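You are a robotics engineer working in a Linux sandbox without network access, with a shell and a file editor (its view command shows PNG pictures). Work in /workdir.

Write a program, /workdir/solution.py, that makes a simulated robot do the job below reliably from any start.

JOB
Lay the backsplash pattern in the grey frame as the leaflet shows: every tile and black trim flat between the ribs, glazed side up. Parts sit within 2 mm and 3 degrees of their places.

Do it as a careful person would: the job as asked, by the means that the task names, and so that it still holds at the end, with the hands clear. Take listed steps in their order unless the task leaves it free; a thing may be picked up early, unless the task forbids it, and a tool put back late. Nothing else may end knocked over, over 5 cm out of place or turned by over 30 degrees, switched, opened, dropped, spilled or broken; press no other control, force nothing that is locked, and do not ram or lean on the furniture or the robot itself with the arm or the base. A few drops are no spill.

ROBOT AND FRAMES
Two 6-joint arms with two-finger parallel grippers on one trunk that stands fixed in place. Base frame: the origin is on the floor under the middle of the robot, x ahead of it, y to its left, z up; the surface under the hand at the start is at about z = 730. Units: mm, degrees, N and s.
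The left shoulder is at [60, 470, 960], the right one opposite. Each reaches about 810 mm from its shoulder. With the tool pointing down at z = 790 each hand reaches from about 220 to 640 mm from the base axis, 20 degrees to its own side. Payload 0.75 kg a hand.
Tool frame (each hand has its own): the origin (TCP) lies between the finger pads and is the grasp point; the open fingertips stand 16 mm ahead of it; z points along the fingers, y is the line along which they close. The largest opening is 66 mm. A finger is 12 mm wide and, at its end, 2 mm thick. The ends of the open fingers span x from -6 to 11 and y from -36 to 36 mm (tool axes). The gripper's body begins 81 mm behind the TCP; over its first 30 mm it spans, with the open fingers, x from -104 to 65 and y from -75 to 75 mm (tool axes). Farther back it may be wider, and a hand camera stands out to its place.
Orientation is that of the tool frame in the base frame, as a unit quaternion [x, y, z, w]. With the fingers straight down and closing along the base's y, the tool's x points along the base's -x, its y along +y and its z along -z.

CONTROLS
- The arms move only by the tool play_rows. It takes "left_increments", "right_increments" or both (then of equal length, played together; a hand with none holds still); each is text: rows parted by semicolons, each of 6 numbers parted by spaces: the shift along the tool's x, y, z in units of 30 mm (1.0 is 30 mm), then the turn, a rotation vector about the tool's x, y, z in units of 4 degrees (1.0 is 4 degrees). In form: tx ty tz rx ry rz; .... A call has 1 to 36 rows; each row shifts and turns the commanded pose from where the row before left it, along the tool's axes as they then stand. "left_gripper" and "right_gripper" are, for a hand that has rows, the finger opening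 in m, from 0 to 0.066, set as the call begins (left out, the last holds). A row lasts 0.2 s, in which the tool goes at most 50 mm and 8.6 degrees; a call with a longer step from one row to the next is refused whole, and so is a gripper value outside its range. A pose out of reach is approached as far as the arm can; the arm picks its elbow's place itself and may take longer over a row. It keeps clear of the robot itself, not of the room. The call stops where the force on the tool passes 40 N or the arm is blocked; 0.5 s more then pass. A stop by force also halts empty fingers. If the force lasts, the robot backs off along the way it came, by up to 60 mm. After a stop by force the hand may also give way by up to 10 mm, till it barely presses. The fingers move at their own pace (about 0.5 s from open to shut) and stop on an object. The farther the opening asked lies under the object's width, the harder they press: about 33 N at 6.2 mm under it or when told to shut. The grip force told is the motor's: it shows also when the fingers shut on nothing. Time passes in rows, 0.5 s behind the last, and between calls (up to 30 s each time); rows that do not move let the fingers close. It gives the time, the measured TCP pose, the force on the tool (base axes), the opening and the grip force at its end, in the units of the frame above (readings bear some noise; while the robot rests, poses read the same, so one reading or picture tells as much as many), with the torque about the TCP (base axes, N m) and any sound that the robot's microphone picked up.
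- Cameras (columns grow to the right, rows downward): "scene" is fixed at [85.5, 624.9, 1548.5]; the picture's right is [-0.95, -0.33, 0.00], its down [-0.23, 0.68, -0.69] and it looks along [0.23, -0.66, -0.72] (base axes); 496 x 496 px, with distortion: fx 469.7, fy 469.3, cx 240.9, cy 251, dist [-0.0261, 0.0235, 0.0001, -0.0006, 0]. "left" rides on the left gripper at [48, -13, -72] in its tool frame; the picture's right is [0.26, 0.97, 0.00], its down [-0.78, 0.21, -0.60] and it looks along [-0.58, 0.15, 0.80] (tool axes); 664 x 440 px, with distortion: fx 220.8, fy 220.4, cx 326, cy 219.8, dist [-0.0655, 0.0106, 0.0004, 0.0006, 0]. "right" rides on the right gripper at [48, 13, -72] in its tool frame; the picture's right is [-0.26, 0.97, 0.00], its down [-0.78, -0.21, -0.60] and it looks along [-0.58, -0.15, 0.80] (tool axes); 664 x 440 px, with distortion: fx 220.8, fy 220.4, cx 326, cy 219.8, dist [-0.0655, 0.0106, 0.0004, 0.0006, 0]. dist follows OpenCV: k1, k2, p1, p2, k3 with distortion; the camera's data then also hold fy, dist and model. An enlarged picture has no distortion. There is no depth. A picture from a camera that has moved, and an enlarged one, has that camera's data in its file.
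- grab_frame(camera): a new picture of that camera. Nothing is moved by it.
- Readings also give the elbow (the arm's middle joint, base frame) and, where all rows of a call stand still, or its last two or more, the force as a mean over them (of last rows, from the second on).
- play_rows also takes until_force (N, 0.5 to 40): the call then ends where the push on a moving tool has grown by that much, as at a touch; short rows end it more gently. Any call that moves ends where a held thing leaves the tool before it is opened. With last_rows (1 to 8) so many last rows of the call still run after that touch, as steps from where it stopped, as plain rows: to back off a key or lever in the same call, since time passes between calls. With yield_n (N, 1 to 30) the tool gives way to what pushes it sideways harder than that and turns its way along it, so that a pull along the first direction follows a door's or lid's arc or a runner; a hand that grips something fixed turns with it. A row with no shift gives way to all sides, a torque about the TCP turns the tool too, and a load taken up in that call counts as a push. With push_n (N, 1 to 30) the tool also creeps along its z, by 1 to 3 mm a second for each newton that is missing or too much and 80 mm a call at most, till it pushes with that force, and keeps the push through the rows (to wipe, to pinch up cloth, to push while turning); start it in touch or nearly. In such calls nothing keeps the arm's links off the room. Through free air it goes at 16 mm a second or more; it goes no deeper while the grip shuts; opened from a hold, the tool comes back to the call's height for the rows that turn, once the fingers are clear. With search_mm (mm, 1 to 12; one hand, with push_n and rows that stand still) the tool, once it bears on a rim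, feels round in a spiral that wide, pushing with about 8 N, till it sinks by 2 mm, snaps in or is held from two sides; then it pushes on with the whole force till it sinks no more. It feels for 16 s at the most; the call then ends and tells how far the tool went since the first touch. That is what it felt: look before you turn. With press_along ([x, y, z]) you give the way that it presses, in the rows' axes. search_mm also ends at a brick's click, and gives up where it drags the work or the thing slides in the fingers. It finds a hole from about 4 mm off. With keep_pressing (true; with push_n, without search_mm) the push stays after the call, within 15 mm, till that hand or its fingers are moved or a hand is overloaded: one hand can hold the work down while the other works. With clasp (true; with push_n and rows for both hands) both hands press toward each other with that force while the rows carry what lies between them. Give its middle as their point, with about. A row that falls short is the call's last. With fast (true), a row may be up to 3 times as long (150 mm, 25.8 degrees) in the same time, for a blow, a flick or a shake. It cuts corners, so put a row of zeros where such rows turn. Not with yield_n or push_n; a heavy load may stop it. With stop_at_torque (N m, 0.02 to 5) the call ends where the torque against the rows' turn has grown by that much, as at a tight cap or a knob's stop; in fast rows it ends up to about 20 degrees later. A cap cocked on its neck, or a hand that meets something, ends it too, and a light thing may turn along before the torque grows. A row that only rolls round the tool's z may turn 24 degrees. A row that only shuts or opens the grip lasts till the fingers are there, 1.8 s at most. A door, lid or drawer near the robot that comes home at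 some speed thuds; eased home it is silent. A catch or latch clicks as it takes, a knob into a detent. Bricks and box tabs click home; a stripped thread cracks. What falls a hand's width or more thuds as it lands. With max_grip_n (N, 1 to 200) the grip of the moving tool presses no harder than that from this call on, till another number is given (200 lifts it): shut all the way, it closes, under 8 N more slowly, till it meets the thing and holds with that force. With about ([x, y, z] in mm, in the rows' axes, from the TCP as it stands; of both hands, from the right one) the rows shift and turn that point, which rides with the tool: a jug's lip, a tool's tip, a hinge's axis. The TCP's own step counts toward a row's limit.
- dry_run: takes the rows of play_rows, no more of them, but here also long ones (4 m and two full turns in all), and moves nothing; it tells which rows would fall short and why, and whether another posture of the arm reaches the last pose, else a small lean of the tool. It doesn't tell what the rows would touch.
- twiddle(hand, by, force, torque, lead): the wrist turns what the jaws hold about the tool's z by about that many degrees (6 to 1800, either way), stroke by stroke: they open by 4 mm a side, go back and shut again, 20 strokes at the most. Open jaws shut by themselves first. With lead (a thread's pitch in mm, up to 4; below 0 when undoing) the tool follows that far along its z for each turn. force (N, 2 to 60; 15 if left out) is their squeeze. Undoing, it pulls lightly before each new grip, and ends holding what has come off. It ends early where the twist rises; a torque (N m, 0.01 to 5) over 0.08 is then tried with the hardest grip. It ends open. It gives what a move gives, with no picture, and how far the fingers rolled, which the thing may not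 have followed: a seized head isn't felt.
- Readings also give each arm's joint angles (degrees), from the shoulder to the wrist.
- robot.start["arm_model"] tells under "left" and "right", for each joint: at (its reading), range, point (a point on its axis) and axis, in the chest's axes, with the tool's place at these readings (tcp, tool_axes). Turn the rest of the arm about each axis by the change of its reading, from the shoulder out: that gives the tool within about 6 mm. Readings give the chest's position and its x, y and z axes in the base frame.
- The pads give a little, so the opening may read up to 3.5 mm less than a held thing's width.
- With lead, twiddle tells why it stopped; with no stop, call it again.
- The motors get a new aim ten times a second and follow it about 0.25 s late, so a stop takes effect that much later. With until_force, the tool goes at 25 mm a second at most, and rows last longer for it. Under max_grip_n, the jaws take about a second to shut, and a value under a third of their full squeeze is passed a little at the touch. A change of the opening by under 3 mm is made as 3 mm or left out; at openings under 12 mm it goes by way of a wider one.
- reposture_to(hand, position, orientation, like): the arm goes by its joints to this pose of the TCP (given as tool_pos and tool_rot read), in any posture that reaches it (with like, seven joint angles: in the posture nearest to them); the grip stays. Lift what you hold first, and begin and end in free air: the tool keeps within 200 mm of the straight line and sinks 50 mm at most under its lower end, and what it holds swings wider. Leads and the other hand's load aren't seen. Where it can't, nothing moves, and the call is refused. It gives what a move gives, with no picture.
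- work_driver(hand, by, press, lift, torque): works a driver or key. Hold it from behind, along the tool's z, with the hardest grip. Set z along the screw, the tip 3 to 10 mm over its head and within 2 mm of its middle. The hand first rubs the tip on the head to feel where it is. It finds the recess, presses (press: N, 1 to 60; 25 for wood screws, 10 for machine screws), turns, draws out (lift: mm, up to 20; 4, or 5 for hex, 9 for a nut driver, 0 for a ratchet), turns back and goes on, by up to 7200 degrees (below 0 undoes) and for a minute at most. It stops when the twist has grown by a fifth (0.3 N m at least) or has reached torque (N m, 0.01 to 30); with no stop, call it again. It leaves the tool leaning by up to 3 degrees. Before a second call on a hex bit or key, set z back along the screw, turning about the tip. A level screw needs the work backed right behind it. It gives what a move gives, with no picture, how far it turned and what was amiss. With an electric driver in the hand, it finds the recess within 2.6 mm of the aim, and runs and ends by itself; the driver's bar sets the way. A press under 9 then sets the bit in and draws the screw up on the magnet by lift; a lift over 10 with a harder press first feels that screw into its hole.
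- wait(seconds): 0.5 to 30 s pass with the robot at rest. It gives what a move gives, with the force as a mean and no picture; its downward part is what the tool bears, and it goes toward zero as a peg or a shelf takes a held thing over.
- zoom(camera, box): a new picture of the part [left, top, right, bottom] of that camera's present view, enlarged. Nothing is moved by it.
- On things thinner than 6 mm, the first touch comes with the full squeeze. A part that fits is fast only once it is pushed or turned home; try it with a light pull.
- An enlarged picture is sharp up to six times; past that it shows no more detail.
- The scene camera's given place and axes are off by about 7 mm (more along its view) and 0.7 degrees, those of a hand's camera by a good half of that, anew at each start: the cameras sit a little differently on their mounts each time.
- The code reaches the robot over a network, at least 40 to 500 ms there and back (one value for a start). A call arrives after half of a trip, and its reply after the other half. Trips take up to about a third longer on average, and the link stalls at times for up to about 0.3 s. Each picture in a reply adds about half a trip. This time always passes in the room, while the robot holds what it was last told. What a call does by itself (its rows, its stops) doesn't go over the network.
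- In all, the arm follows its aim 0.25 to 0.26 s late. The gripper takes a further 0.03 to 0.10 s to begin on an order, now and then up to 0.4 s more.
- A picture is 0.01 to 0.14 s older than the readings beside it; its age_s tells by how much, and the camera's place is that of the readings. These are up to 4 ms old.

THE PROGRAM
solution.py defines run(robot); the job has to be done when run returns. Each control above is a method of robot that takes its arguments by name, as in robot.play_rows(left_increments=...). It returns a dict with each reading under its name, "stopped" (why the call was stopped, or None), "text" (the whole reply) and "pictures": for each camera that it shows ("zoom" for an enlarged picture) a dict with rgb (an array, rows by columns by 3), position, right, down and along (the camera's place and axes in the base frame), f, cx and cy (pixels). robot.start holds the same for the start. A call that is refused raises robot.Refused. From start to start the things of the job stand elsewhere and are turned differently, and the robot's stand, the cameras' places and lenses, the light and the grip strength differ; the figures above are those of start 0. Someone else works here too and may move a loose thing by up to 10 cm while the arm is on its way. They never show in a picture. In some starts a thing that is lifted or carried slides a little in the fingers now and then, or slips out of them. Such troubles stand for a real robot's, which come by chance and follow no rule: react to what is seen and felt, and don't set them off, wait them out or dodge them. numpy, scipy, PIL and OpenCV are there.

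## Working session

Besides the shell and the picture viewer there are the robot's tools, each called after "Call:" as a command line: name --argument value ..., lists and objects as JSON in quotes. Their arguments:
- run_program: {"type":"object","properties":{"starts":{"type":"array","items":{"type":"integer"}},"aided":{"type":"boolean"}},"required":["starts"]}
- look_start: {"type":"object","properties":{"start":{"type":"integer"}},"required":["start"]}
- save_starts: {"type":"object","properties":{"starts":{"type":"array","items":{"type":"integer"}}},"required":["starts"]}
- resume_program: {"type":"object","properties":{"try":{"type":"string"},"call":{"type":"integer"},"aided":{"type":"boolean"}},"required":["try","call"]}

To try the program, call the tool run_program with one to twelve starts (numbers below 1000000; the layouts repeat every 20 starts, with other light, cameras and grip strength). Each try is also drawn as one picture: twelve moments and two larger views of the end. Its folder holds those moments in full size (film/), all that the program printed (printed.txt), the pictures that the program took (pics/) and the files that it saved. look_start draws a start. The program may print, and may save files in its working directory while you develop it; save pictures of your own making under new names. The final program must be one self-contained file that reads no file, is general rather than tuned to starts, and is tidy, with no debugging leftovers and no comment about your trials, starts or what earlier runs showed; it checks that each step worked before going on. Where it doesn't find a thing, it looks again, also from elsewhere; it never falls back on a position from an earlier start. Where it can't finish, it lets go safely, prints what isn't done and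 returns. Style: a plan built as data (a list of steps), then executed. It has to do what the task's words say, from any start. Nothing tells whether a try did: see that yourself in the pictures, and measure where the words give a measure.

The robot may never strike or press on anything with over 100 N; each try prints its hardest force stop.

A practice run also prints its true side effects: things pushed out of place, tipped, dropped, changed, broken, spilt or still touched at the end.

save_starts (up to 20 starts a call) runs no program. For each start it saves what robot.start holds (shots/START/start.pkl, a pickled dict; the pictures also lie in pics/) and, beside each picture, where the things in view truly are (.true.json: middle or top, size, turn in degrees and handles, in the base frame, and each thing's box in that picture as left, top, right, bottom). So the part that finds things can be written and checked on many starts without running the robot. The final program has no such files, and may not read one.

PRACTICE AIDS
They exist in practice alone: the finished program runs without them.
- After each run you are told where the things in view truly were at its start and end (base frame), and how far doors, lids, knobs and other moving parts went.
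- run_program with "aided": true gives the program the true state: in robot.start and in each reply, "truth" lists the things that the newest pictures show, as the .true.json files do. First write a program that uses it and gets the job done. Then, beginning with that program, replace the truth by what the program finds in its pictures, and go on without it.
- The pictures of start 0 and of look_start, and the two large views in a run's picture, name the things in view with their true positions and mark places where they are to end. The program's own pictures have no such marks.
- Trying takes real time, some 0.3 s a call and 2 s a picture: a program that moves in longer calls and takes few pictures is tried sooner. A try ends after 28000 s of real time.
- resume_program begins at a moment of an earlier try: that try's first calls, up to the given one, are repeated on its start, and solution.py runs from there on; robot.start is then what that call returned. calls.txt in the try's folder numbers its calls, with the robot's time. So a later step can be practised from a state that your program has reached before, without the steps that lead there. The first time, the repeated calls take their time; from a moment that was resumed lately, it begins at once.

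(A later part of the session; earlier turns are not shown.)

```bash
cd /workdir/dev && sed -n 830,1240p final_preview.py
```

```text
    behind, near = (view.covered([other.solid(view, 0.0) for other in group], margin=1) for group in (alike, beside))
    hidden = behind & plain | near | view.covered()
    points, directions = (values[::2] for values in outline(part, eye))
    outward = np.cross(directions, eye - points) * 2.5 / view.focal
    glaze = (view.glaze(part.face)[..., 1] - 0.5) * ~hidden
    rim = np.vstack([points - outward, points + outward]), np.repeat([1.0, -0.8], len(points))
    stages = [(width, [(blurred(glaze, blur), *rim)]) for width, blur in ((1, 5), (0.5, 3), (0.25, 2), (0.1, 1.5))]
    fits = []
    for start, first_reaches in ((pose, (5, 4)), (search(view, pose, prior, stages, count=400), (10, 6))):
        for reaches in (first_reaches, (4, 3, 2)):
            edges = list(part_edges(view, part, start, hidden, others))
            fit = fit_edges(view, start, prior, edges, reaches, pose, swell=0.7 if part.is_trim else 0.01)
            start = fit.pose
        fits.append(fit)
    return max(fits, key=lambda fit: fit.agreeing)


def likeness_along(view, part, pose, colour, y, z=0.0):
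    """How like this colour the picture is along a line that runs the length of the part."""
    line = np.linspace((-0.45 * part.size[0], y, z), (0.45 * part.size[0], y, z), 30)
    return view.at(view.glaze(colour)[..., 1], view.project(apply(pose, line))).mean()


def locate(view, part, doubt, others, from_base):
    """Corrects a part's pose by a picture, and finds out on which side a fallen trim has its glaze. Returns the
    fit, or None if the part is not there."""
    options = []
    for side in (1, -1) if part.fallen else (0,):
        fit = fit_part(view, replace(part, fallen=side), from_base @ part.pose, doubt, others)
        glaze = likeness_along(view, part, fit.pose, part.colour, side * (part.size[1] - GLAZE_DEPTH) / 2)
        options.append((fit.support + 2 * glaze, fit, side, glaze))
    _, fit, side, glaze = max(options, key=first)
    if fit.support < 0.6 or fit.agreeing < 25 or glaze < 0.2 and norm(fit.pose[:3, 3]) < 230:
        return None
    part.pose, part.fallen = inv(from_base) @ fit.pose, side
    return fit


def bed(part, frame, others):
    """Puts a guessed part level on what lies under it. Returns the doubt about that pose."""
    spots = apply(part.pose, part.grid(-2))
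    on_frame = frame[2, 3] + RIB_HEIGHT * (np.arange(len(spots)) % 2)
    levels = np.where(over_frame(frame, spots), on_frame, BOARD_Z)
    for other in others:
        levels = np.where(other.spans(spots, 1.5), np.maximum(levels, other.pose[2, 3]), levels)
    span = np.ptp(levels)
    part.pose = motion(*part.pose[:2, 3], levels.max() - span / 3 + part.size[2], rz=heading(part.pose))
    pitch, roll = 0.15 + 0.6 * np.degrees(span / part.size[:2])
    return spread(25 if part.is_trim and part.stray else 5, 5, 0.5 + span / 3, 0.1 if part.is_trim else roll, pitch, 4)


def guesses(view, blank, frame, board, known):
    """Parts like the blank that could explain patches of its colour in this picture which no known part does. All
    parts show clay, but only on their sides. A tile that lies on its own colour gives itself away by its side, which
    is a blemish on the tiles under it."""
    camera, (length, width, _) = inv(view.from_base), blank.size
    fringe = cv2.dilate(view.covered().astype(np.uint8), np.ones((5, 5), np.uint8)) > 0
    alike = [part for part in known if blank.face in (part.face, "clay")]
    faces = view.covered([part.solid(view, 2.5 if blank.fallen else -3.0)[::2]
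                          for part in alike if part.place and not part.is_trim], margin=0)
    explained = view.covered([part.solid(view) for part in alike]) & ~(faces & (blank.face == "clay"))
    like = view.glaze(blank.face)[..., 1] > 0.5
    patches, blemishes = opened(like & ~explained, 3), opened(faces & ~like & ~fringe & (not blank.is_trim), 2)
    scores = np.where(patches, 1.0, np.where(explained & (like | blank.is_trim), 0.0, -1.0))
    masks = [opened(patches & (view.hues[..., 2] < level), 3) for level in SHADOW_LEVELS if blank.face == "black"]
    for pixels in itertools.chain(*map(contours, [patches | blemishes, *masks])):
        rays = np.c_[(pixels - view.centre) / view.focal, np.ones(len(pixels))] @ camera[:3, :3].T
        cut_off = view.at(fringe, pixels).any() and not (blank.stray and blank.is_trim)
        if len(pixels) < 30 or cut_off or rays[:, 2].max() > -0.4:
            continue
        part = replace(blank, pose=motion(z=FLOOR_Z))
        for _ in range(2):
            rim = (camera[:2, 3] + rays[:, :2] * (part.pose[2, 3] - camera[2, 3]) / rays[:, 2:]).astype(np.float32)
            middle, sides, yaw = cv2.minAreaRect(rim)
            part.pose = motion(*middle, part.pose[2, 3], rz=yaw + 90 * (sides[0] < sides[1]))
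            bed(part, frame, known)
        share = cv2.contourArea(rim) / (length * width)
        least, most = (0.2, 2.0 if blank.fallen else 1.4) if blank.is_trim else (0.03, 1.4)
        if (not least < share < most or max(sides) > 1.15 * np.hypot(length, width)
                or not (on_board(board, part.pose[:3, 3]) or over_frame(frame, part.pose[:3, 3]))):
            continue
        if share < 0.8 or max(sides) < 0.92 * length:
            flanks = sample_lines(rectangle(length, width, -6.0), 3.0, 1.0)[0]
            stages = [(narrow, [(blurred(scores, 0.5 + 2 * narrow), part.grid(-2), 1.0),
                                (blurred(blemishes, 0.5 + 3 * narrow), flanks, 1.0)]) for narrow in (1, 0.4, 0.15)]
            along, across, turn = (length / 4, width / 4, 2) if part.is_trim else (20, 20, 50)
            doubt = spread(along, across, 0.1, 0.1, 0.1, turn)
            part.pose = camera @ search(view, view.from_base @ part.pose, doubt, stages)
        yield part


def has_its_length(view, part, pose):
    """Whether a long trim shows more of its face than a short one has, or a short one is seen to end at both ends."""
    def seen(start, end, like):
        pixels = view.project(apply(pose, np.linspace((start, 0, 0), (end, 0, 0), 60)))
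        return np.mean(((view.at(view.glaze(part.face)[..., 1], pixels) > 0.5) == like) & ~view.at(hidden, pixels))

    half, hidden = part.size[0] / 2, view.covered()
    if part.shape == "long trim":
        return seen(-half, half, True) > 0.68
    return min(seen(end * (half + 10), end * (half + 55), False) for end in (1, -1)) > 0.3


def is_new(view, part, fit, frame, known):
    """Whether the fit shows a part that is not known yet. The frame's shaded rim, or the glaze of a trim that lies on
    its side, can pass for an upright trim: a true one has clay on its near side and none beyond it."""
    near, half_width = np.sign(inv(fit.pose)[1, 3]), part.size[1] / 2
    clay_beyond, clay_below = (likeness_along(view, part, fit.pose, "clay", *spot)
                               for spot in ((-near * (half_width + 6), 0), (near * half_width, -10)))
    underside = apply(part.pose, part.grid(-2, -part.size[2]))
    return (fit.support > 0.78 and fit.agreeing > 0.35 * len(outline(part, np.ones(3))[0])
            and np.mean(over_frame(frame, underside) & (underside[:, 2] < FLOOR_Z - 7)) < 0.1
            and not any(other.spans(apply(part.pose, part.grid()), 3).mean() > 0.75
                        for other in known if other.colour == part.colour)
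            and (not part.is_trim or has_its_length(view, part, fit.pose))
            and not (part.face == "black" and (clay_beyond > 0.5 or part.stray and clay_below < 0.3)))


def frame_edges(view, pose, parts):
    """The ribs and the laid tiles' outlines, for the frame at about this pose in the camera."""
    laid = [replace(part, pose=inv(view.from_base) @ pose @ part.seat) for part in parts if part.place]
    loose = [part.solid(view) for part in parts if not part.place]
    hidden = view.covered(loose)
    return [Edges(RIB_POINTS, RIB_DIRECTIONS, view.light, ridge_response,
                  view.covered(loose + [part.solid(view, 1.0) for part in laid]), slop=0.15),
            *(replace(edges, slop=0.5) for part in laid if not part.is_trim
              for edges in part_edges(view, part, pose @ part.seat, hidden, laid, part.seat))]


def rough_frame(view, pose, prior, parts, seed):
    """Finds the frame roughly: bluer than the board round it, with dark grooves along its ribs, and by its tiles."""
    hidden = view.covered([part.solid(view) for part in parts if not part.place])
    laid = [replace(part, pose=part.seat) for part in parts if part.place]
    warmth = colour_planes(view.shades)[..., 0]
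    cool, warm = np.percentile(warmth[~hidden], (8, 60))
    coolness = np.tanh(((cool + warm) / 2 - warmth) * 8) * ~hidden
    inner, outer = (sample_lines(rectangle(FRAME_SIZE[0] + grow, FRAME_SIZE[1] + grow, z), 16, 4)[0]
                    for grow, z in ((-14, 0), (24, BOARD_Z - FLOOR_Z)))
    bare = RIB_POINTS[::3] - (0, 0, 3)
    for part in laid:
        bare = bare[~part.contains(bare, 3)]
    middle = bare[::4]
    rim = (np.vstack([inner, middle, outer]), np.repeat([0.02, 0.01, -0.03], [len(inner), len(middle), len(outer)]))
    faces = {}
    for part in laid:
        spots = sample_lines(rectangle(*part.size[:2] - 8), 30.0, 3.0)[0]
        faces[part.colour] = [*faces.get(part.colour, []), *apply(part.pose, spots)]
    near_fingers = cv2.dilate(hidden.astype(np.uint8), np.ones((7, 7), np.uint8)) > 0
    stages = []
    for width, blur, share in ((1, 4, 0.3), (0.5, 4, 0.5), (0.25, 3, 1), (0.12, 2, 1), (0.06, 1.5, 1), (0.03, 1.2, 1)):
        grooves = np.clip(blurred(view.light, 2.5 * blur) - blurred(view.light, blur), -0.04, 0.04) * ~near_fingers
        glazes = [(blurred(view.glaze(colour)[..., 1] * ~hidden, blur), np.array(spots), 0.06)
                  for colour, spots in faces.items()]
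        stages.append((width, [(blurred(coolness, blur), *rim), (grooves, bare, share), *glazes]))
    return search(view, pose, prior, stages, seed)


# How far from its expected pose the frame may show, since the joints' play changes with the arm's posture.
POSTURE_DOUBT = spread(4, 4, 3, 0.6, 0.6, 0.7)


def fit_frame_near(view, start, prior, parts, expected):
    """Fits the frame from within a few mm. A rib's lit side can pass for its crest, but lacks the dark foot."""
    crests, *tiles = frame_edges(view, start, parts)
    feet = replace(crests, points=RIB_POINTS - (0, 0, RIB_HEIGHT), image=-view.light)
    start = catch_edges(view, start, POSTURE_DOUBT, [crests, feet, *tiles])
    return fit_edges(view, start, prior, frame_edges(view, start, parts), (3, 3, 3), expected)


def fit_frame(view, pose, prior, parts):
    """The frame's pose in the camera. Where its edges do not match at once, it is searched for."""
    best, wider = fit_frame_near(view, pose, prior + POSTURE_DOUBT / 10, parts, pose), prior + POSTURE_DOUBT
    for seed in range(4 if best.visible >= 60 else 0):
        if best.support > 0.75:
            break
        fit = fit_frame_near(view, rough_frame(view, pose, wider, parts, seed), wider, parts, pose)
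        best = fit if fit.agreeing > 1.1 * best.agreeing else best
    return best


class Calibration:
    """A Kalman filter over the frame's pose and both arms' joint offsets and camera mounts."""

    def __init__(self, arms):
        self.arms = arms
        self.frame_state = np.array([480.0, 20.0, FLOOR_Z, 0.0])
        self.doubt_all(70)

    def doubt_all(self, shift):
        self.covariance = spread(shift, shift, 2, 5, *([2.0] * 6 + [0.1] * 3 + [0.3] * 3) * 2)

    @property
    def frame(self):
        return motion(*self.frame_state[:3], rz=self.frame_state[3])

    def adjust(self, change):
        self.frame_state += change[:4]
        for arm, part in zip(self.arms.values(), change[4:].reshape(2, 12)):
            arm.offsets += part[:6]
            arm.mount_error += part[6:]

    def loosen(self, shift, turn):
        """Allows that the frame has moved by about this much."""
        self.covariance[:4, :4] += spread(shift, shift, 0, turn)

    def predict(self, view):
        """The frame's pose in the camera, and its derivative by the filter's state."""
        pose, columns = view.from_base @ self.frame, []
        for change in np.eye(len(self.covariance)) * 0.01:
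            self.adjust(change)
            columns.append(twist(inv(pose) @ view.from_base @ self.frame) / 0.01)
            self.adjust(-change)
        return pose, np.transpose(columns)

    def expect(self, view):
        pose, slopes = self.predict(view)
        return pose, slopes @ self.covariance @ slopes.T + spread(0.5, 0.5, 0.5, 0.1, 0.1, 0.1)

    def update(self, view, fit):
        noise = inv(fit.information + 1e-4 * np.eye(6)) * 4 + spread(0.3, 0.3, 0.3, 0.07, 0.07, 0.07)
        total = np.zeros(len(self.covariance))
        for _ in range(3):
            pose, slopes = self.predict(view)
            gain = self.covariance @ slopes.T @ inv(slopes @ self.covariance @ slopes.T + noise)
            change = gain @ (twist(inv(pose) @ fit.pose) + slopes @ total) - total
            self.adjust(change)
            total += change
        self.covariance -= gain @ slopes @ self.covariance
        self.covariance = (self.covariance + self.covariance.T) / 2 + spread(0, 0, 0, 0, *([0.02] * 6 + [0] * 6) * 2)


# ---------------------------------------------------------------- choosing grips

HAND_BULK = np.vstack([box_corners((-100, 65), (-75, 75), (-81, -111)), box_corners((-45, 45), (-95, 95), (-115,)),
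                       box_corners((-50, 50), (-50, 50), (-HAND,))])
HAND_UNDERSIDE = np.vstack([box_corners(np.linspace(-104, 65, 8), (-75, -55, -30, 0, 30, 55, 75), (-81,)),
                            box_corners(np.linspace(-104, 65, 8), (-75, 75), (-98,)),
                            box_corners((-45, -15, 15, 45), (-95, 95), (-115,))])
FINGER_OUTSIDE = np.array([corner + height * np.array(edge) for height in (0, 6, 14)
                           for corner, edge in ((TIP_OUTER, EDGE_OUTER), (TIP_FAR + (0, 1.7, 0), (-0.37, 0.44, -1)))])
FINGER_SHANK = np.vstack([box_corners((-20, 30), (26,), (-55,)),
                          [TIP_OUTER + height * EDGE_OUTER for height in (22, 34, 46, 58)]])
PICK_HOVER, LAY_HOVER, CARRY_CLEARANCE = 32.0, 19.0, 14.0
# A shove starts with the middle of the fingertips this far from the part, and touches it after the run-up.
SHOVE_START, RUN_UP = 12.0, 7.0
LEANS = (0, 8, 16, 22, 27, 31, 35, 38)
# Where one hand holds a fallen trim out to the other: the place, the headings, and how far it is rolled toward upright.
MEETING, MEETING_YAWS, MEETING_ROLL = np.array([380.0, 0.0, 850.0]), (-30, 0, 30), 35
HANDOVER_COST, RETRY_COST = 40.0, 25.0
LINE_OF_SIGHT = np.array([-0.2, 0.0, 0.98])


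def both_fingers(points, opening):
    return np.vstack([on_finger(points, sign, opening) for sign in (1, -1)])


def clear_of_trunk(arm, pose, opening=FULL_OPENING, margin=0.0):
    if min(pose[0, 3], pose[0, 3] - HAND * pose[0, 2]) > BASE_FRONT + 160 + margin:
        return True
    as_read = forward(arm.side, arm.joints_for(pose))
    low = apply(as_read, np.vstack([both_fingers(np.vstack([FINGER_SHANK, FINGER_OUTSIDE]), opening), HAND_UNDERSIDE]))
    return (apply(as_read, HAND_BULK)[:, 0].min() > CHEST_FRONT + margin
            and not np.any((low[:, 0] < BASE_FRONT + margin) & (low[:, 2] < BASE_TOP)))


def viewpoint(arm, target, distance, yaws, slant):
    """A pose within reach from which the camera sees the target in the clear part of its picture, with the hand at
    about one of these yaws and leaning by about the slant. It backs off as far as it must to stay above the parts."""
    bearing = np.degrees(np.arctan2(*(target - shoulder(arm.side))[1::-1]))
    turns = {yaw: wrap(bearing - yaw) for yaw in yaws}
    options = [(abs(lean - slant) + abs(turn) * (0.1 + 0.5 * swing), yaw + swing * turn, lean)
               for yaw, turn in turns.items() for lean in range(-20, 55, 5) for swing in (0, 0.25, 0.5, 0.75, 1)]
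    for _, yaw, lean in sorted(options):
        pose = tool_pose(target, yaw, lean) @ motion(*-camera_mount(arm.side)[:3, 3] - distance * LINE_OF_SIGHT)
        lacking = max(0.0, FLOOR_Z + 45 - apply(pose, [TIP, *HAND_UNDERSIDE])[:, 2].min())
        pose = pose @ motion(*lacking / (pose[2, :3] @ LINE_OF_SIGHT) * LINE_OF_SIGHT)
        if arm.reaches(pose, 4) and clear_of_trunk(arm, pose, margin=30):
            return pose
    return None


@dataclass(frozen=True)
class Grip:
    """Where the fingers come down at a part: the tool's lean along the part and its roll across it, how far off the
    middle and how deep the fingertips are, and their opening."""
    lean: float
    roll: float
    offset: float
    depth: float
    opening: float
    cost: float

    @cached_property
    def tool(self):
        """The tool's pose in the part's."""
        pose = motion(rx=self.roll) @ tool_pose((0, 0, 0), lean=self.lean)
        (x, y, _), lowest = apply(pose, TIP), apply(pose, [TIP_NEAR, TIP_FAR])[:, 2].min()
        return shifted(pose, (self.offset - x, -y, -lowest - self.depth))


def pinches(part, leans, rolls, offsets, depths, rooms):
    """Grips across the part's width, which come down wider than it by the room."""
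    return [Grip(lean, roll, offset, depth, part.size[1] + room,
                 abs(lean) + 2 * abs(roll) + 0.25 * abs(offset) + 400 / depth ** 2 + 5 * (14 - room))
            for lean, roll, offset, depth, room in itertools.product(leans, rolls, offsets, depths, rooms)]


def laying_grips(part):
    """Shallow grips, which keep the fingers above the ribs and the laid tiles."""
    return pinches(part, LEANS, (0,), (0, -30) if part.is_trim else (0,), (6.5 if part.is_trim else 5.0,), (14,))


def fetching_grips(part):
    """Grips for merely moving a part, also one that lies close to the robot or to other parts."""
    offsets = (-25,) if part.fallen else (0, 12, -12) if part.shape == "square" else (0, 25, -25)
    depths = (6.0,) if part.fallen else (11.0, 6.5) if part.is_trim else (8.0, 5.0, 3.5)
    rolls = (10, -10, 15, -15, 20, -20, 26, -26) if part.is_trim else ()
    return (pinches(part, LEANS, (0,), offsets, depths, (14, 8))
            + pinches(part, (0, 16, 27), rolls, offsets[:1], depths[-1:], (8,)))


def shoving_grips(part, half_length, sign):
    """The fingertips behind a part that is to go along its x (sign 1) or against it. Behind a tile they are spread,
    unless the hand is rolled. A hand that leans over the part starts farther off."""
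    depths = (part.size[2] / 2 + 1,) if part.is_trim else (7.0, 3.5)
    return [Grip(sign * lean, roll, -sign * (half_length + SHOVE_START + max(0, -10 - lean) * depth / 25), depth,
                 0.0 if roll or part.is_trim else 20.0, abs(lean - 20) / 2 + abs(roll) + 400 / depth ** 2)
            for lean in (-30, -20, -10, 0, 10, 20, 30, 38) for roll in (0, 12, -12, 24, -24) for depth in depths]


@dataclass
class Entry:
    """How a part enters its place: tipped, one corner first, and then drawn toward that corner of the ribs."""
    seat: np.ndarray
    toward: np.ndarray
    roll: float
    pitch: float
    slack: np.ndarray

    @property
    def direction(self):
        """Toward which corner of the frame the part is drawn."""
        return tuple(np.round(self.seat[:2, :2] @ self.toward))

    def corner(self, part):
        return part.size * (*self.toward / 2, -1)

    def pose(self, part, gap):
        """The part's pose in the frame with its low corner this far from home: along, across and above."""
        corner = self.corner(part)
        return (self.seat @ motion(*corner + np.multiply(gap, (*-self.toward, 1)), -self.toward[1] * self.roll,
                                   self.toward[0] * self.pitch) @ motion(*-corner))


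def by_glaze(fallen):
    """The pose of a fallen trim's glazed face in that of its upper face."""
    _, width, height = SIZES["long trim"]
    return motion(0, fallen * height / 2, -width / 2, rx=-90 * fallen)


@dataclass
class Step:
    """What one arm does with a part, which is turned so against its grip: lay it by an entry, put it down at a pose,
    stand it up with the other arm's step, shove it by a distance, or clear it away from another part."""
    cost: float
    arm: Arm
    part: Part
    grip: Grip
    turn: float
    action: str = None
    target: object = None


def cheapest(steps, count=None):
    return sorted((step for step in steps if step.cost < np.inf), key=lambda step: step.cost)[:count]


@dataclass
class Planner:
    """Chooses arms and grips that are within reach and clear of everything, for the parts as they lie."""
    arms: list
    frame: np.ndarray
    board: np.ndarray
    parts: list
    failures: Counter

    def others(self, part):
        return [other for other in self.parts if other is not part]

    def headroom(self, points):
        """How far the lowest of these points is above the board and the ribs."""
        return (points[:, 2] - np.where(over_frame(self.frame, points), self.frame[2, 3] + RIB_HEIGHT, BOARD_Z)).min()

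    def covers(self, part, place):
        """Whether a loose part lies over this place."""
        spots = Part(place.colour, place.shape, None).grid(-2)
        return not part.place and part.spans(apply(self.frame @ place.pose, spots)).any()

    def strain(self, arm, part, pose, grip, laying=False):
        """How awkward the grip is with the part at this pose; infinite if it is out of reach or not clear."""
        tool = pose @ grip.tool
        joints = arm.joints_for(tool)
        if not (within_limits(joints, 1) and arm.reaches(raised(tool, PICK_HOVER), 0.5)
                and clear_of_trunk(arm, tool, grip.opening)):
            return np.inf
        body = apply(tool, HAND_UNDERSIDE)
        tips = [both_fingers(FINGER_OUTSIDE, width) for width in (min(part.size[1], grip.opening), grip.opening)]
        if self.headroom(body) < 8 or self.headroom(apply(tool, np.vstack(tips))) < (-4 if laying else 1):
            return np.inf
        fingers = apply(tool, np.vstack([both_fingers(FINGER_SHANK, part.size[1]), *([] if laying else tips)]))
        lowest = body[:, 2].min()
```

```bash
cd /workdir/dev && sed -n 1240,1660p final_preview.py
```

```text
        lowest = body[:, 2].min()
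        for other in self.others(part):
            near = norm(other.pose[:2, 3] - tool[:2, 3]) < other.size[0] / 2 + 90
            low = lowest < other.pose[2, 3] + 25
            if near and other.contains(fingers, 1).any() or low and other.contains(body, 6).any():
                return np.inf
        _, lift, elbow, _, _, spin = joints
        return abs(spin) / 15 + max(0.0, 55 - elbow) + 2 * max(0.0, lift - 64)

    def takes(self, arm, part, pose, grips, turns=None):
        """The ways in which the arm can come down at the part if it lies at this pose, the cheapest first."""
        return cheapest(Step(grip.cost + RETRY_COST * self.failures[arm.side, grip]
                             + self.strain(arm, part, pose @ motion(rz=turn), grip), arm, part, grip, turn)
                        for grip in grips for turn in turns or part.turns)

    def fetches(self, arm, part):
        """The ways to take the part as it lies, each with the best depth and opening."""
        steps = self.takes(arm, part, part.pose, fetching_grips(part))
        return cheapest({(step.grip.lean, step.grip.roll, step.grip.offset, part.fallen and step.turn): step
                         for step in steps[::-1]}.values())

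    def entries(self, part, place):
        """The ways into a place, with their costs. A trim is laid sticking out over the rib at one end."""
        length, width, height = SIZES[place.shape]
        laid = [other for other in self.parts if other.place]
        if any(self.covers(other, place) for other in self.others(part)):
            return
        for turn, end, side in itertools.product(part.turns, (1, -1), (1, -1)):
            seat, toward = place.pose @ motion(rz=turn), np.array([end, side])

            def taken(xs, ys):
                spots = apply(self.frame @ seat, box_corners(xs, ys, (6 - height,)))
                return any(other.contains(spots).any() for other in laid)

            low_side, high_side = (taken((-length / 4, length / 4), (y * (width / 2 + 8),)) for y in (side, -side))
            high_end = taken((-end * (length / 2 + 8),), (0,))
            if not part.is_trim:
                slack = np.array([1.5 if high_end else 3.5, 3.0 - high_side])
                for roll in (10, 13, 17, 21)[high_side:]:
                    yield (1.5 * (roll - 10) + 15 * high_end + 130 * low_side,
                           Entry(seat, toward, roll, np.degrees(3.8 / length), slack))
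            elif seat[:2, 1] @ seat[:2, 3] * side < 0 and not high_end:
                for roll, out in itertools.product((12, 15, 18, 22), (18, 0.2 * length, 0.35 * length)):
                    yield (2 * (roll - 12) + 0.1 * out + 6 * (end < 0),
                           Entry(seat, toward, roll, np.degrees(RIB_HEIGHT / (length - out)), np.array([out, 4.0])))

    def ways_in(self, arm, part, place):
        """For each grip with which this arm can lay the part: the cost of the best entry, the grip and that entry."""
        entries = sorted(((cost + RETRY_COST * self.failures[arm.side, entry.direction], entry)
                          for cost, entry in self.entries(part, place)), key=first)
        ways = []
        for grip in laying_grips(part):
            best = (np.inf, grip, None)
            for cost, entry in entries:
                if cost < best[0]:
                    cost += self.strain(arm, part, self.frame @ entry.pose(part, (*entry.slack, 0)), grip, laying=True)
                    best = min(best, (cost, grip, entry), key=first)
            ways.append(best)
        return sorted((way for way in ways if way[0] < np.inf), key=lambda way: way[0] + way[1].cost)

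    def lays(self, arm, part, pose, ways):
        """The steps that take the part from this pose into its place."""
        return cheapest(replace(step, cost=step.cost + cost + norm((pose - self.frame)[:2, 3]) / 100,
                                action="lay", target=entry)
                        for cost, grip, entry in ways for step in self.takes(arm, part, pose, [grip]))

    def rests_on_board(self, part, shifts=(40, 30, 20, 60, 90)):
        """Free poses on the board for the part: a little farther out, or beside the frame, the nearest first."""
        spots = [motion(part.pose[0, 3] + shift, part.pose[1, 3], rz=heading(part.pose)) for shift in shifts]
        spots += sorted((self.board @ motion(x, sign * y) for x in (-45, -110, 20) for y in range(205, 390, 35)
                         for sign in (1, -1) if part.is_trim or not shifts),
                        key=lambda spot: norm((spot - part.pose)[:2, 3]))
        for spot in spots:
            pose = raised(spot, BOARD_Z + part.size[2] - spot[2, 3])
            surroundings = apply(pose, part.grid(8))
            if (on_board(self.board, surroundings, margin=35).all() and not over_frame(self.frame, surroundings).any()
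                    and not any(other.spans(surroundings).any() for other in self.others(part))):
                yield 0, pose

    def rests(self, part, arms):
        """Poses in which the part stands firm and level on the ribs and the laid tiles. Each comes with a cost, for
        how much of its outline would not show against tiles of its own colour."""
        others = self.others(part)
        support = np.vstack([apply(self.frame, RIB_POINTS), *(apply(other.pose, other.grid(-3)) for other in others)])
        obstacles = [other for other in others if other.is_trim or not other.place]
        size, surroundings = part.size, part.grid(12)
        rim = sample_lines(rectangle(*size[:2] + 12), 8.0, 0.0)[0]
        yaws, step = ((0, 90), 24) if part.is_trim else (range(0, 90 if part.shape == "square" else 180, 15), 12)
        spots = [self.frame @ motion(x, y, rz=yaw)
                 for x in range(-72, 73, step) for y in range(-120, 121, step) for yaw in yaws]
        for spot in sorted(spots, key=lambda spot: max(norm(spot[:2, 3] - shoulder(arm.side)[:2]) for arm in arms)):
            below = apply(inv(spot), support)
            margins = (np.abs(below[:, :2]) - size[:2] / 2).max(1)
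            height = below[margins < 12, 2].max(initial=0.0)
            firm = below[(margins < -1) & (below[:, 2] > height - 2), :2].astype(np.float32)
            if len(firm) < 3 or cv2.pointPolygonTest(cv2.convexHull(firm), (0.0, 0.0), True) < min(8, size[1] / 5):
                continue
            blended = sum(other.spans(apply(spot, rim)).mean() for other in others if other.colour == part.colour)
            if (blended < 0.4 and on_board(self.board, apply(spot, rim)).all()
                    and not any(other.spans(apply(spot, surroundings)).any() for other in obstacles)):
                yield 80 * blended, raised(spot, height + size[2])

    def handovers(self, fetches, taker, ways):
        """Steps that fetch a part and put it down, farther out on the board or on the frame, for the taker to lay."""
        giver, part, best = fetches[0].arm, fetches[0].part, []
        rests = itertools.chain(self.rests_on_board(part), self.rests(part, (giver, taker)))
        for count, (rest_cost, rest) in enumerate(rests):
            if count > (60 if best else 300):
                break
            for lay, fetch in itertools.product(self.lays(taker, part, rest, ways)[:1], fetches):
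                swing = abs(wrap(heading(rest) - heading(part.pose), 180)) * part.is_trim
                cost = HANDOVER_COST + rest_cost + fetch.cost + lay.cost + swing / 4
                if not (best and best[0].cost < cost + 5):
                    best = cheapest(best + [
                        replace(fetch, cost=cost + put.cost, action="put_down", target=rest @ motion(rz=put.turn))
                        for put in self.takes(giver, part, rest, [replace(fetch.grip, roll=0, cost=0)])], 1)
        return best

    def set_asides(self, fetch):
        """The step, if there is one, that goes on from a fetch to put the part down on a free spot beside the frame."""
        part = fetch.part
        puts = (replace(fetch, cost=fetch.cost + put.cost, action="put_down", target=rest @ motion(rz=put.turn))
                for _, rest in self.rests_on_board(part, ()) if not part.spans(rest[:3, 3], 25)
                for put in self.takes(fetch.arm, part, rest, [replace(fetch.grip, roll=0)]))
        return list(itertools.islice(puts, 1))

    def stand_ups(self, part, place):
        """Steps that hold a fallen trim out to the other hand, which takes it by its sides and puts it down."""
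        standing, steps = replace(part, fallen=0), []
        then = replace(self, parts=[*self.others(part), standing])
        grips = {turn: pinches(standing, (0, 16 * away), (0,), (-30 * away,), (9.0,), (14,))
                 for turn, away in ((0, -1), (180, 1))}
        for giver, taker in itertools.permutations(self.arms):
            offers, sign = [], SIDES[giver.side]
            for fetch, yaw, turn in itertools.product(self.fetches(giver, part), MEETING_YAWS, grips):
                fallen = -part.fallen if fetch.turn else part.fallen
                meeting = motion(*MEETING, rz=yaw) @ motion(rx=-sign * MEETING_ROLL) @ motion(rz=180 * (fallen == sign))
                cost = fetch.cost + self.strain(giver, part, meeting, replace(fetch.grip, roll=0))
                takes = then.takes(taker, standing, meeting @ by_glaze(fallen), grips[turn], [turn])
                offers += [replace(fetch, cost=cost + take.cost, target=(meeting, take)) for take in takes]
            for offer in cheapest(offers, 1):
                meeting, take = offer.target
                puts = [put for layer in self.arms
                        for put in then.handovers([take], layer, then.ways_in(layer, standing, place)[:3])]
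                steps += [replace(offer, cost=offer.cost + put.cost, action="stand_up", target=(meeting, put))
                          for put in puts or then.set_asides(replace(take, cost=take.cost + 3 * HANDOVER_COST))]
        return steps

    def shoves(self, part, way, distance):
        """Steps that shove the part this far, at this angle to its length."""
        steps = []
        for arm, sign in itertools.product(self.arms, (1, -1)):
            turn = (way + 90 - 90 * sign) % 360
            grips = shoving_grips(part, part.size[way // 90 % 2] / 2, sign)
            goal = part.pose @ motion(rz=turn) @ motion(sign * (RUN_UP + distance))
            steps += [replace(step, cost=step.cost + self.strain(arm, part, goal, step.grip, laying=True),
                              action="shove", target=sign * distance)
                      for step in self.takes(arm, part, part.pose, grips, [turn])]
        return cheapest(steps)

    def shoves_home(self, part, place):
        """Steps for a part that is nearly in its place: a shove from the side on which it rides on a rib. Once
        its other side is down between the ribs, it is pushed until it stops."""
        offsets = part.offsets_from(self.frame @ place.pose)
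        if part.fallen or np.any(np.abs(offsets) > ((150, 4, 12) if part.is_trim else (9, 9, 9))):
            return []
        options = []
        for way in (0, 180) if part.is_trim else (0, 90, 180, 270):
            ahead = motion(rz=way)[:3, 0]
            leading = part.corners()[::2] @ ahead > 0
            distance = -(offsets @ ahead).mean()
            options.append((distance + offsets[~leading, 2].mean() - offsets[leading, 2].mean(), way,
                            distance + (PLAY + 3 if offsets[leading, 2].min() < 3 else 1)))
        return self.shoves(part, *max(options)[1:])

    def shoves_clear(self, part):
        """Steps that shove a part, which no grip fits, away from what hems it in, or along it and past its end."""
        if any(self.fetches(arm, part) for arm in self.arms):
            return []
        grips = fetching_grips(part)
        shifts = [*itertools.product((15, 30, 50), (0, 90, 180, 270)),
                  *itertools.product((0.38 * part.size[0], 0.6 * part.size[0]), (0, 180))]
        for easy_or_all, (distance, way) in itertools.product((grips[:12], grips), shifts):
            goal = part.pose @ motion(*distance * motion(rz=way)[:3, 0])
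            if (not any(other.contains(apply(goal, part.grid(-2, -4))).any() for other in self.others(part))
                    and self.headroom(apply(goal, part.grid(-2, -part.size[2]))) > -RIB_HEIGHT - 3
                    and any(self.takes(arm, part, goal, easy_or_all) for arm in self.arms)):
                steps = self.shoves(part, way, distance + 2)
                if steps:
                    return steps
        return []

    def clears(self, part):
        """Steps that take away a loose part on which this one leans, or which hems it in."""
        spots, steps = apply(part.pose, part.grid()), []
        for other, arm in itertools.product(self.others(part), self.arms):
            closeness = not other.place and other.spans(spots, 2).mean() + other.spans(spots, 12).mean()
            for fetch in self.fetches(arm, other)[:4] if closeness else ():
                steps += [replace(put, cost=put.cost - 100 * closeness, action="clear_away", target=(put.target, part))
                          for put in self.set_asides(fetch)]
        return cheapest(steps)

    def steps(self, parts, place):
        """Steps that bring one of these parts nearer to this place, the cheapest first."""
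        upright = [part for part in parts if not part.fallen]
        if not upright:
            return cheapest(step for part in parts for step in self.stand_ups(part, place))
        ways = {arm: self.ways_in(arm, upright[0], place) for arm in self.arms}
        steps = [step for arm in self.arms for part in upright for step in self.lays(arm, part, part.pose, ways[arm])]
        for giver in self.arms:
            takers = [arm for arm in self.arms if ways[arm] and all(
                HANDOVER_COST + ways[arm][0][0] + ways[arm][0][1].cost + 10 < step.cost for step in steps)]
            nearest = sorted(upright, key=lambda part: abs(norm(part.pose[:3, 3] - shoulder(giver.side)) - 450))
            fetches = takers and next(filter(None, (self.fetches(giver, part) for part in nearest)), None)
            for taker in takers if fetches else ():
                steps += self.handovers(fetches, taker, ways[taker][:3])
        return cheapest(steps)

    def next_step(self, place):
        """The best step toward filling a place, or None. A stray part comes first, as it may be in the way."""
        loose = [part for part in self.parts if part.kind == place.kind and not part.place]
        loose = [part for part in loose if self.covers(part, place)] or loose
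        loose = [part for part in loose if not any(other.contains(apply(part.pose, part.grid(-4, 6))).any()
                                                   for other in self.others(part))] or loose
        strays = [part for part in loose if part.stray]
        choices = [*((self.shoves_home, part, place) for part in strays if self.failures["shove"] < 3),
                   (self.steps, strays, place), *itertools.product((self.shoves_clear, self.clears), strays),
                   (self.steps, loose, place), *itertools.product((self.shoves_clear, self.clears), loose)]
        return next((step for options, *arguments in choices for step in options(*arguments)), None)


# ---------------------------------------------------------------- looking

FLOOR_SPOTS = box_corners(np.arange(-1.5, 2) * GRID, np.arange(-2.5, 3) * GRID, (0,))
# The views for the calibration: the arm, the point of the frame, the distance and the hand's yaw. The first comes
# again at the end, which shows whether the frame has stayed where it was.
CALIBRATION_VIEWS = [(side, (x, y * sign, 0), distance, yaw * sign) for side, sign in SIDES.items()
                     for x, y, distance, yaw in ((-40, 40, 200, -10), (-20, 70, 170, -70), (-60, 20, 150, 10))]
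CALIBRATION_VIEWS += CALIBRATION_VIEWS[:1]
# Where the cameras look for loose parts, from the frame's middle: first the likely spots, then the whole board.
LIKELY_SPOTS = [(-110, 340), (-60, 250), (30, 330), (-170, -40), (-110, -340), (-60, -230), (10, -360)]
BOARD_SPOTS = list(itertools.product((-180, -60, 60), range(-420, 421, 105)))
# How far a seated part's corners may seem to be from their places: along, across and in height. A close look tells
# the height well, and what lies flat on the floor there is within the play of the ribs.
AT_A_GLANCE, SEATED_TILE, SEATED_TRIM = (PLAY + 0.9, PLAY + 0.9, 2.4), (4.0, 4.0, 2.4), (10.0, 4.0, 2.8)


def seat_tolerance(part):
    return SEATED_TRIM if part.is_trim else SEATED_TILE


class Failure(Exception):
    """A step that did not work."""


class Cell:
    """The robot, and what it knows about the frame and the parts."""

    def __init__(self, robot):
        self.robot = robot
        self.arms = {side: Arm(robot, side) for side in SIDES}
        self.calibration = Calibration(self.arms)
        self.parts = []
        self.board = None

    @property
    def frame(self):
        return self.calibration.frame

    @property
    def laid(self):
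        return [part for part in self.parts if part.place]

    @property
    def missing(self):
        return Counter(place.kind for place in PLACES) - Counter(part.kind for part in self.parts)

    def others(self, part):
        return [other for other in self.parts if other is not part]

    def look(self, arm):
        return View(arm, self.robot.grab_frame(camera=arm.side)["pictures"][arm.side])

    def travel(self, arm, goal, **options):
        stopped = arm.travel(goal, **options)
        if stopped:
            raise Failure(f"the {arm.side} arm stopped on its way: {stopped}")

    def use(self, side):
        """This arm, with the other one out of its way. If that one is stopped, it tries again from higher up."""
        for other in self.arms.values():
            spot = parking(other.side)
            if other.side != side and norm((other.pose - spot)[:3, 3]) > 30 and other.travel(spot):
                self.travel(other, spot)
        return self.arms[side]

    def look_at(self, target, distance, yaws=(0,), side=None, slant=0):
        """A picture of this point, by the given or else the nearer arm; None if neither can get a view of it."""
        for arm in sorted(self.arms.values(), key=lambda arm: (arm.side != side, norm(target - shoulder(arm.side)))):
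            pose = viewpoint(arm, target, distance, yaws, slant)
            if pose is not None and not self.use(arm.side).travel(pose, opening=FULL_OPENING):
                return self.look(arm)
        return None

    def see_frame(self, view, doubt=0.0):
        """The frame's pose in this picture, which also corrects the calibration. None if the frame is not where
        it is expected, or not within about doubt of there."""
        if view is None:
            return None
        pose, prior = self.calibration.expect(view)
        fit = fit_frame(view, pose, prior + spread(doubt, doubt, 0, 0, 0, doubt / 5), self.parts)
        surprise = np.abs(twist(inv(pose) @ fit.pose)[[0, 1, 5]])
        excess = (surprise - 3 * np.sqrt(np.diag(prior)[[0, 1, 5]])).max()
        tolerated = np.inf if doubt else 0 if norm(pose[:3, 3]) > 330 else 10 if fit.support > 0.8 else 3
        if fit.support < 0.65 or fit.agreeing < 60 or excess > tolerated:
            return None
        if excess > 0:
            self.calibration.loosen(norm(surprise[:2]), surprise[2])
        self.calibration.update(view, fit)
        for part in self.laid:
            part.pose = self.frame @ part.seat
        return inv(view.from_base) @ fit.pose

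    def find_frame(self):
        """Searches for the frame from high above, in case it has been moved."""
        for spot in ((-20, 0, 0), (-20, 90, 0), (-20, -90, 0), (-100, 0, 0)):
            if self.see_frame(self.look_at(apply(self.frame, spot), 300), doubt=50) is not None:
                return
        raise Failure("the frame is not to be found")

    def measure(self, view, frame, part, doubt):
        """Corrects a part's pose by a picture, against the frame's pose in it if that is known. Returns the doubt
        that is left, or None if the picture does not show the part."""
        correction = np.eye(4) if frame is None else frame @ inv(self.frame)
        fit = view and locate(view, part, doubt, self.others(part), view.from_base @ correction)
        if fit is None:
            return None
        view_error = spread(0.4, 0.4, 0.3, 0.1, 0.1, 0.1) * (1 if frame is not None else 16)
        return inv(inv(doubt) + fit.information / 4) + view_error

    def inspect(self, part, doubt, side=None, slants=(15, 50)):
        """Measures a part from close by, from above and aslant. Returns the doubt that is left."""
        left = None
        for slant in slants:
            view = self.look_at(part.pose[:3, 3], 120 + 0.22 * part.size[0], part.view_yaws, side, slant)
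            now = self.measure(view, self.see_frame(view), part, doubt if left is None else left)
            left = left if now is None else now
        if left is None:
            raise Failure("the part is not where it should be")
        return left

    def confirm_seat(self, part, place, doubt, tolerance):
        """Whether the part, as measured, lies flat in its place. If so, it counts as laid."""
        seat = part.nearest_turn(self.frame @ place.pose)
        if part.fallen or np.any(np.abs(part.offsets_from(seat)) > tolerance):
            return False
        error = twist(inv(seat) @ part.pose)
        x, y, *_, yaw = error - doubt[:, 2:5] @ np.linalg.solve(doubt[2:5, 2:5], error[2:5])
        part.pose = seat @ motion(*np.clip((x, y), -PLAY, PLAY), rz=yaw)
        part.place, part.seat = place, inv(self.frame) @ part.pose
        return True

    def check_seat(self, part, place, view=None, side=None, along=0.0):
        """Looks whether a part lies flat in its place; if it does not, the part's pose is known afterwards.
        A tile may be cleared by a picture at hand, the more readily if it has been seen flat there before. The part
        may be off by about so much along its length."""
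        doubt = spread(3 + along, 3, 2.5, 0.1, 0.9, 1.2) if part.is_trim else spread(2 + along, 2, 2, 3, 3, 2)
        glance = spread(1.5, 1.5, 0.5, 0.5, 0.4, 2) if part.place else doubt
        part.place = None
        frame, expected = self.see_frame(view), part.pose
        left = None if frame is None else self.measure(view, frame, part, glance)
        if left is not None and max(left[0, 0], left[1, 1]) < 2.5 and self.confirm_seat(part, place, left, AT_A_GLANCE):
            return True
        part.pose = expected
        left = self.inspect(part, doubt, side)
        return self.confirm_seat(part, place, left, seat_tolerance(part))

    def is_filled(self, place):
        """Whether a part is laid in this place. One that has slipped out of the fingers straight into it counts."""
        for part in self.parts:
            if part.kind == place.kind and not part.place:
                if np.all(np.abs(part.offsets_from(self.frame @ place.pose)) <= seat_tolerance(part)):
                    with suppress(Failure):
                        self.check_seat(part, place)
        return any(part.place == place for part in self.parts)

    def calibrate_by(self, side, spot, distance, yaw):
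        view = self.look_at(apply(self.frame, spot), distance, (yaw,), side)
        seen = self.see_frame(view) is not None
        if seen and view.arm.grey is None:
            floor = view.project(apply(view.from_base @ self.frame, FLOOR_SPOTS))
            view.arm.grey = np.median(view.at(view.rgb, floor[~view.at(view.covered(), floor)]), 0)
        return seen

    def calibrate(self):
        """Finds the frame, and from its ribs how the arms and their cameras truly stand."""
        views = [View(arm, self.robot.start["pictures"][side]) for side, arm in self.arms.items()]
        for arm, at_start in zip(self.arms.values(), views):
            arm.reposture(parking(arm.side))
            fits = [locate_fingers(view, level) for view in (at_start, self.look(arm)) for level in (85, 125)]
            arm.mount_error = twist(camera_mount(arm.side) @ max(fits, key=lambda fit: fit.support).pose)
        seen = inv(views[0].from_base) @ fit_frame(views[0], *self.calibration.expect(views[0]), []).pose
        self.calibration.frame_state[:2] = seen[:2, 3]
        self.calibration.doubt_all(20)
        for _ in range(4):
            if all(self.calibrate_by(*view) for view in CALIBRATION_VIEWS):
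                return self.locate_board(views[0])
            self.calibration.doubt_all(20)
            self.find_frame()
        raise Failure("the views of the frame do not agree")

    def locate_board(self, first_view):
        """The board lies round the spot where the frame stood in the first picture; it may have been moved since."""
        fits = [fit_frame(first_view, first_view.from_base @ self.frame, spread(shift, shift, 2, 1, 1, shift / 6), [])
                for shift in (8, 50)]
        stood = inv(first_view.from_base) @ max(fits, key=lambda fit: fit.support).pose
        self.board = motion(*stood[:2, 3], FLOOR_Z)

    def discover(self, view, stray):
        """Takes note of those missing parts that lie in this picture: the ones that stand on the bare board or, after
        a close look, strays in any position."""
```

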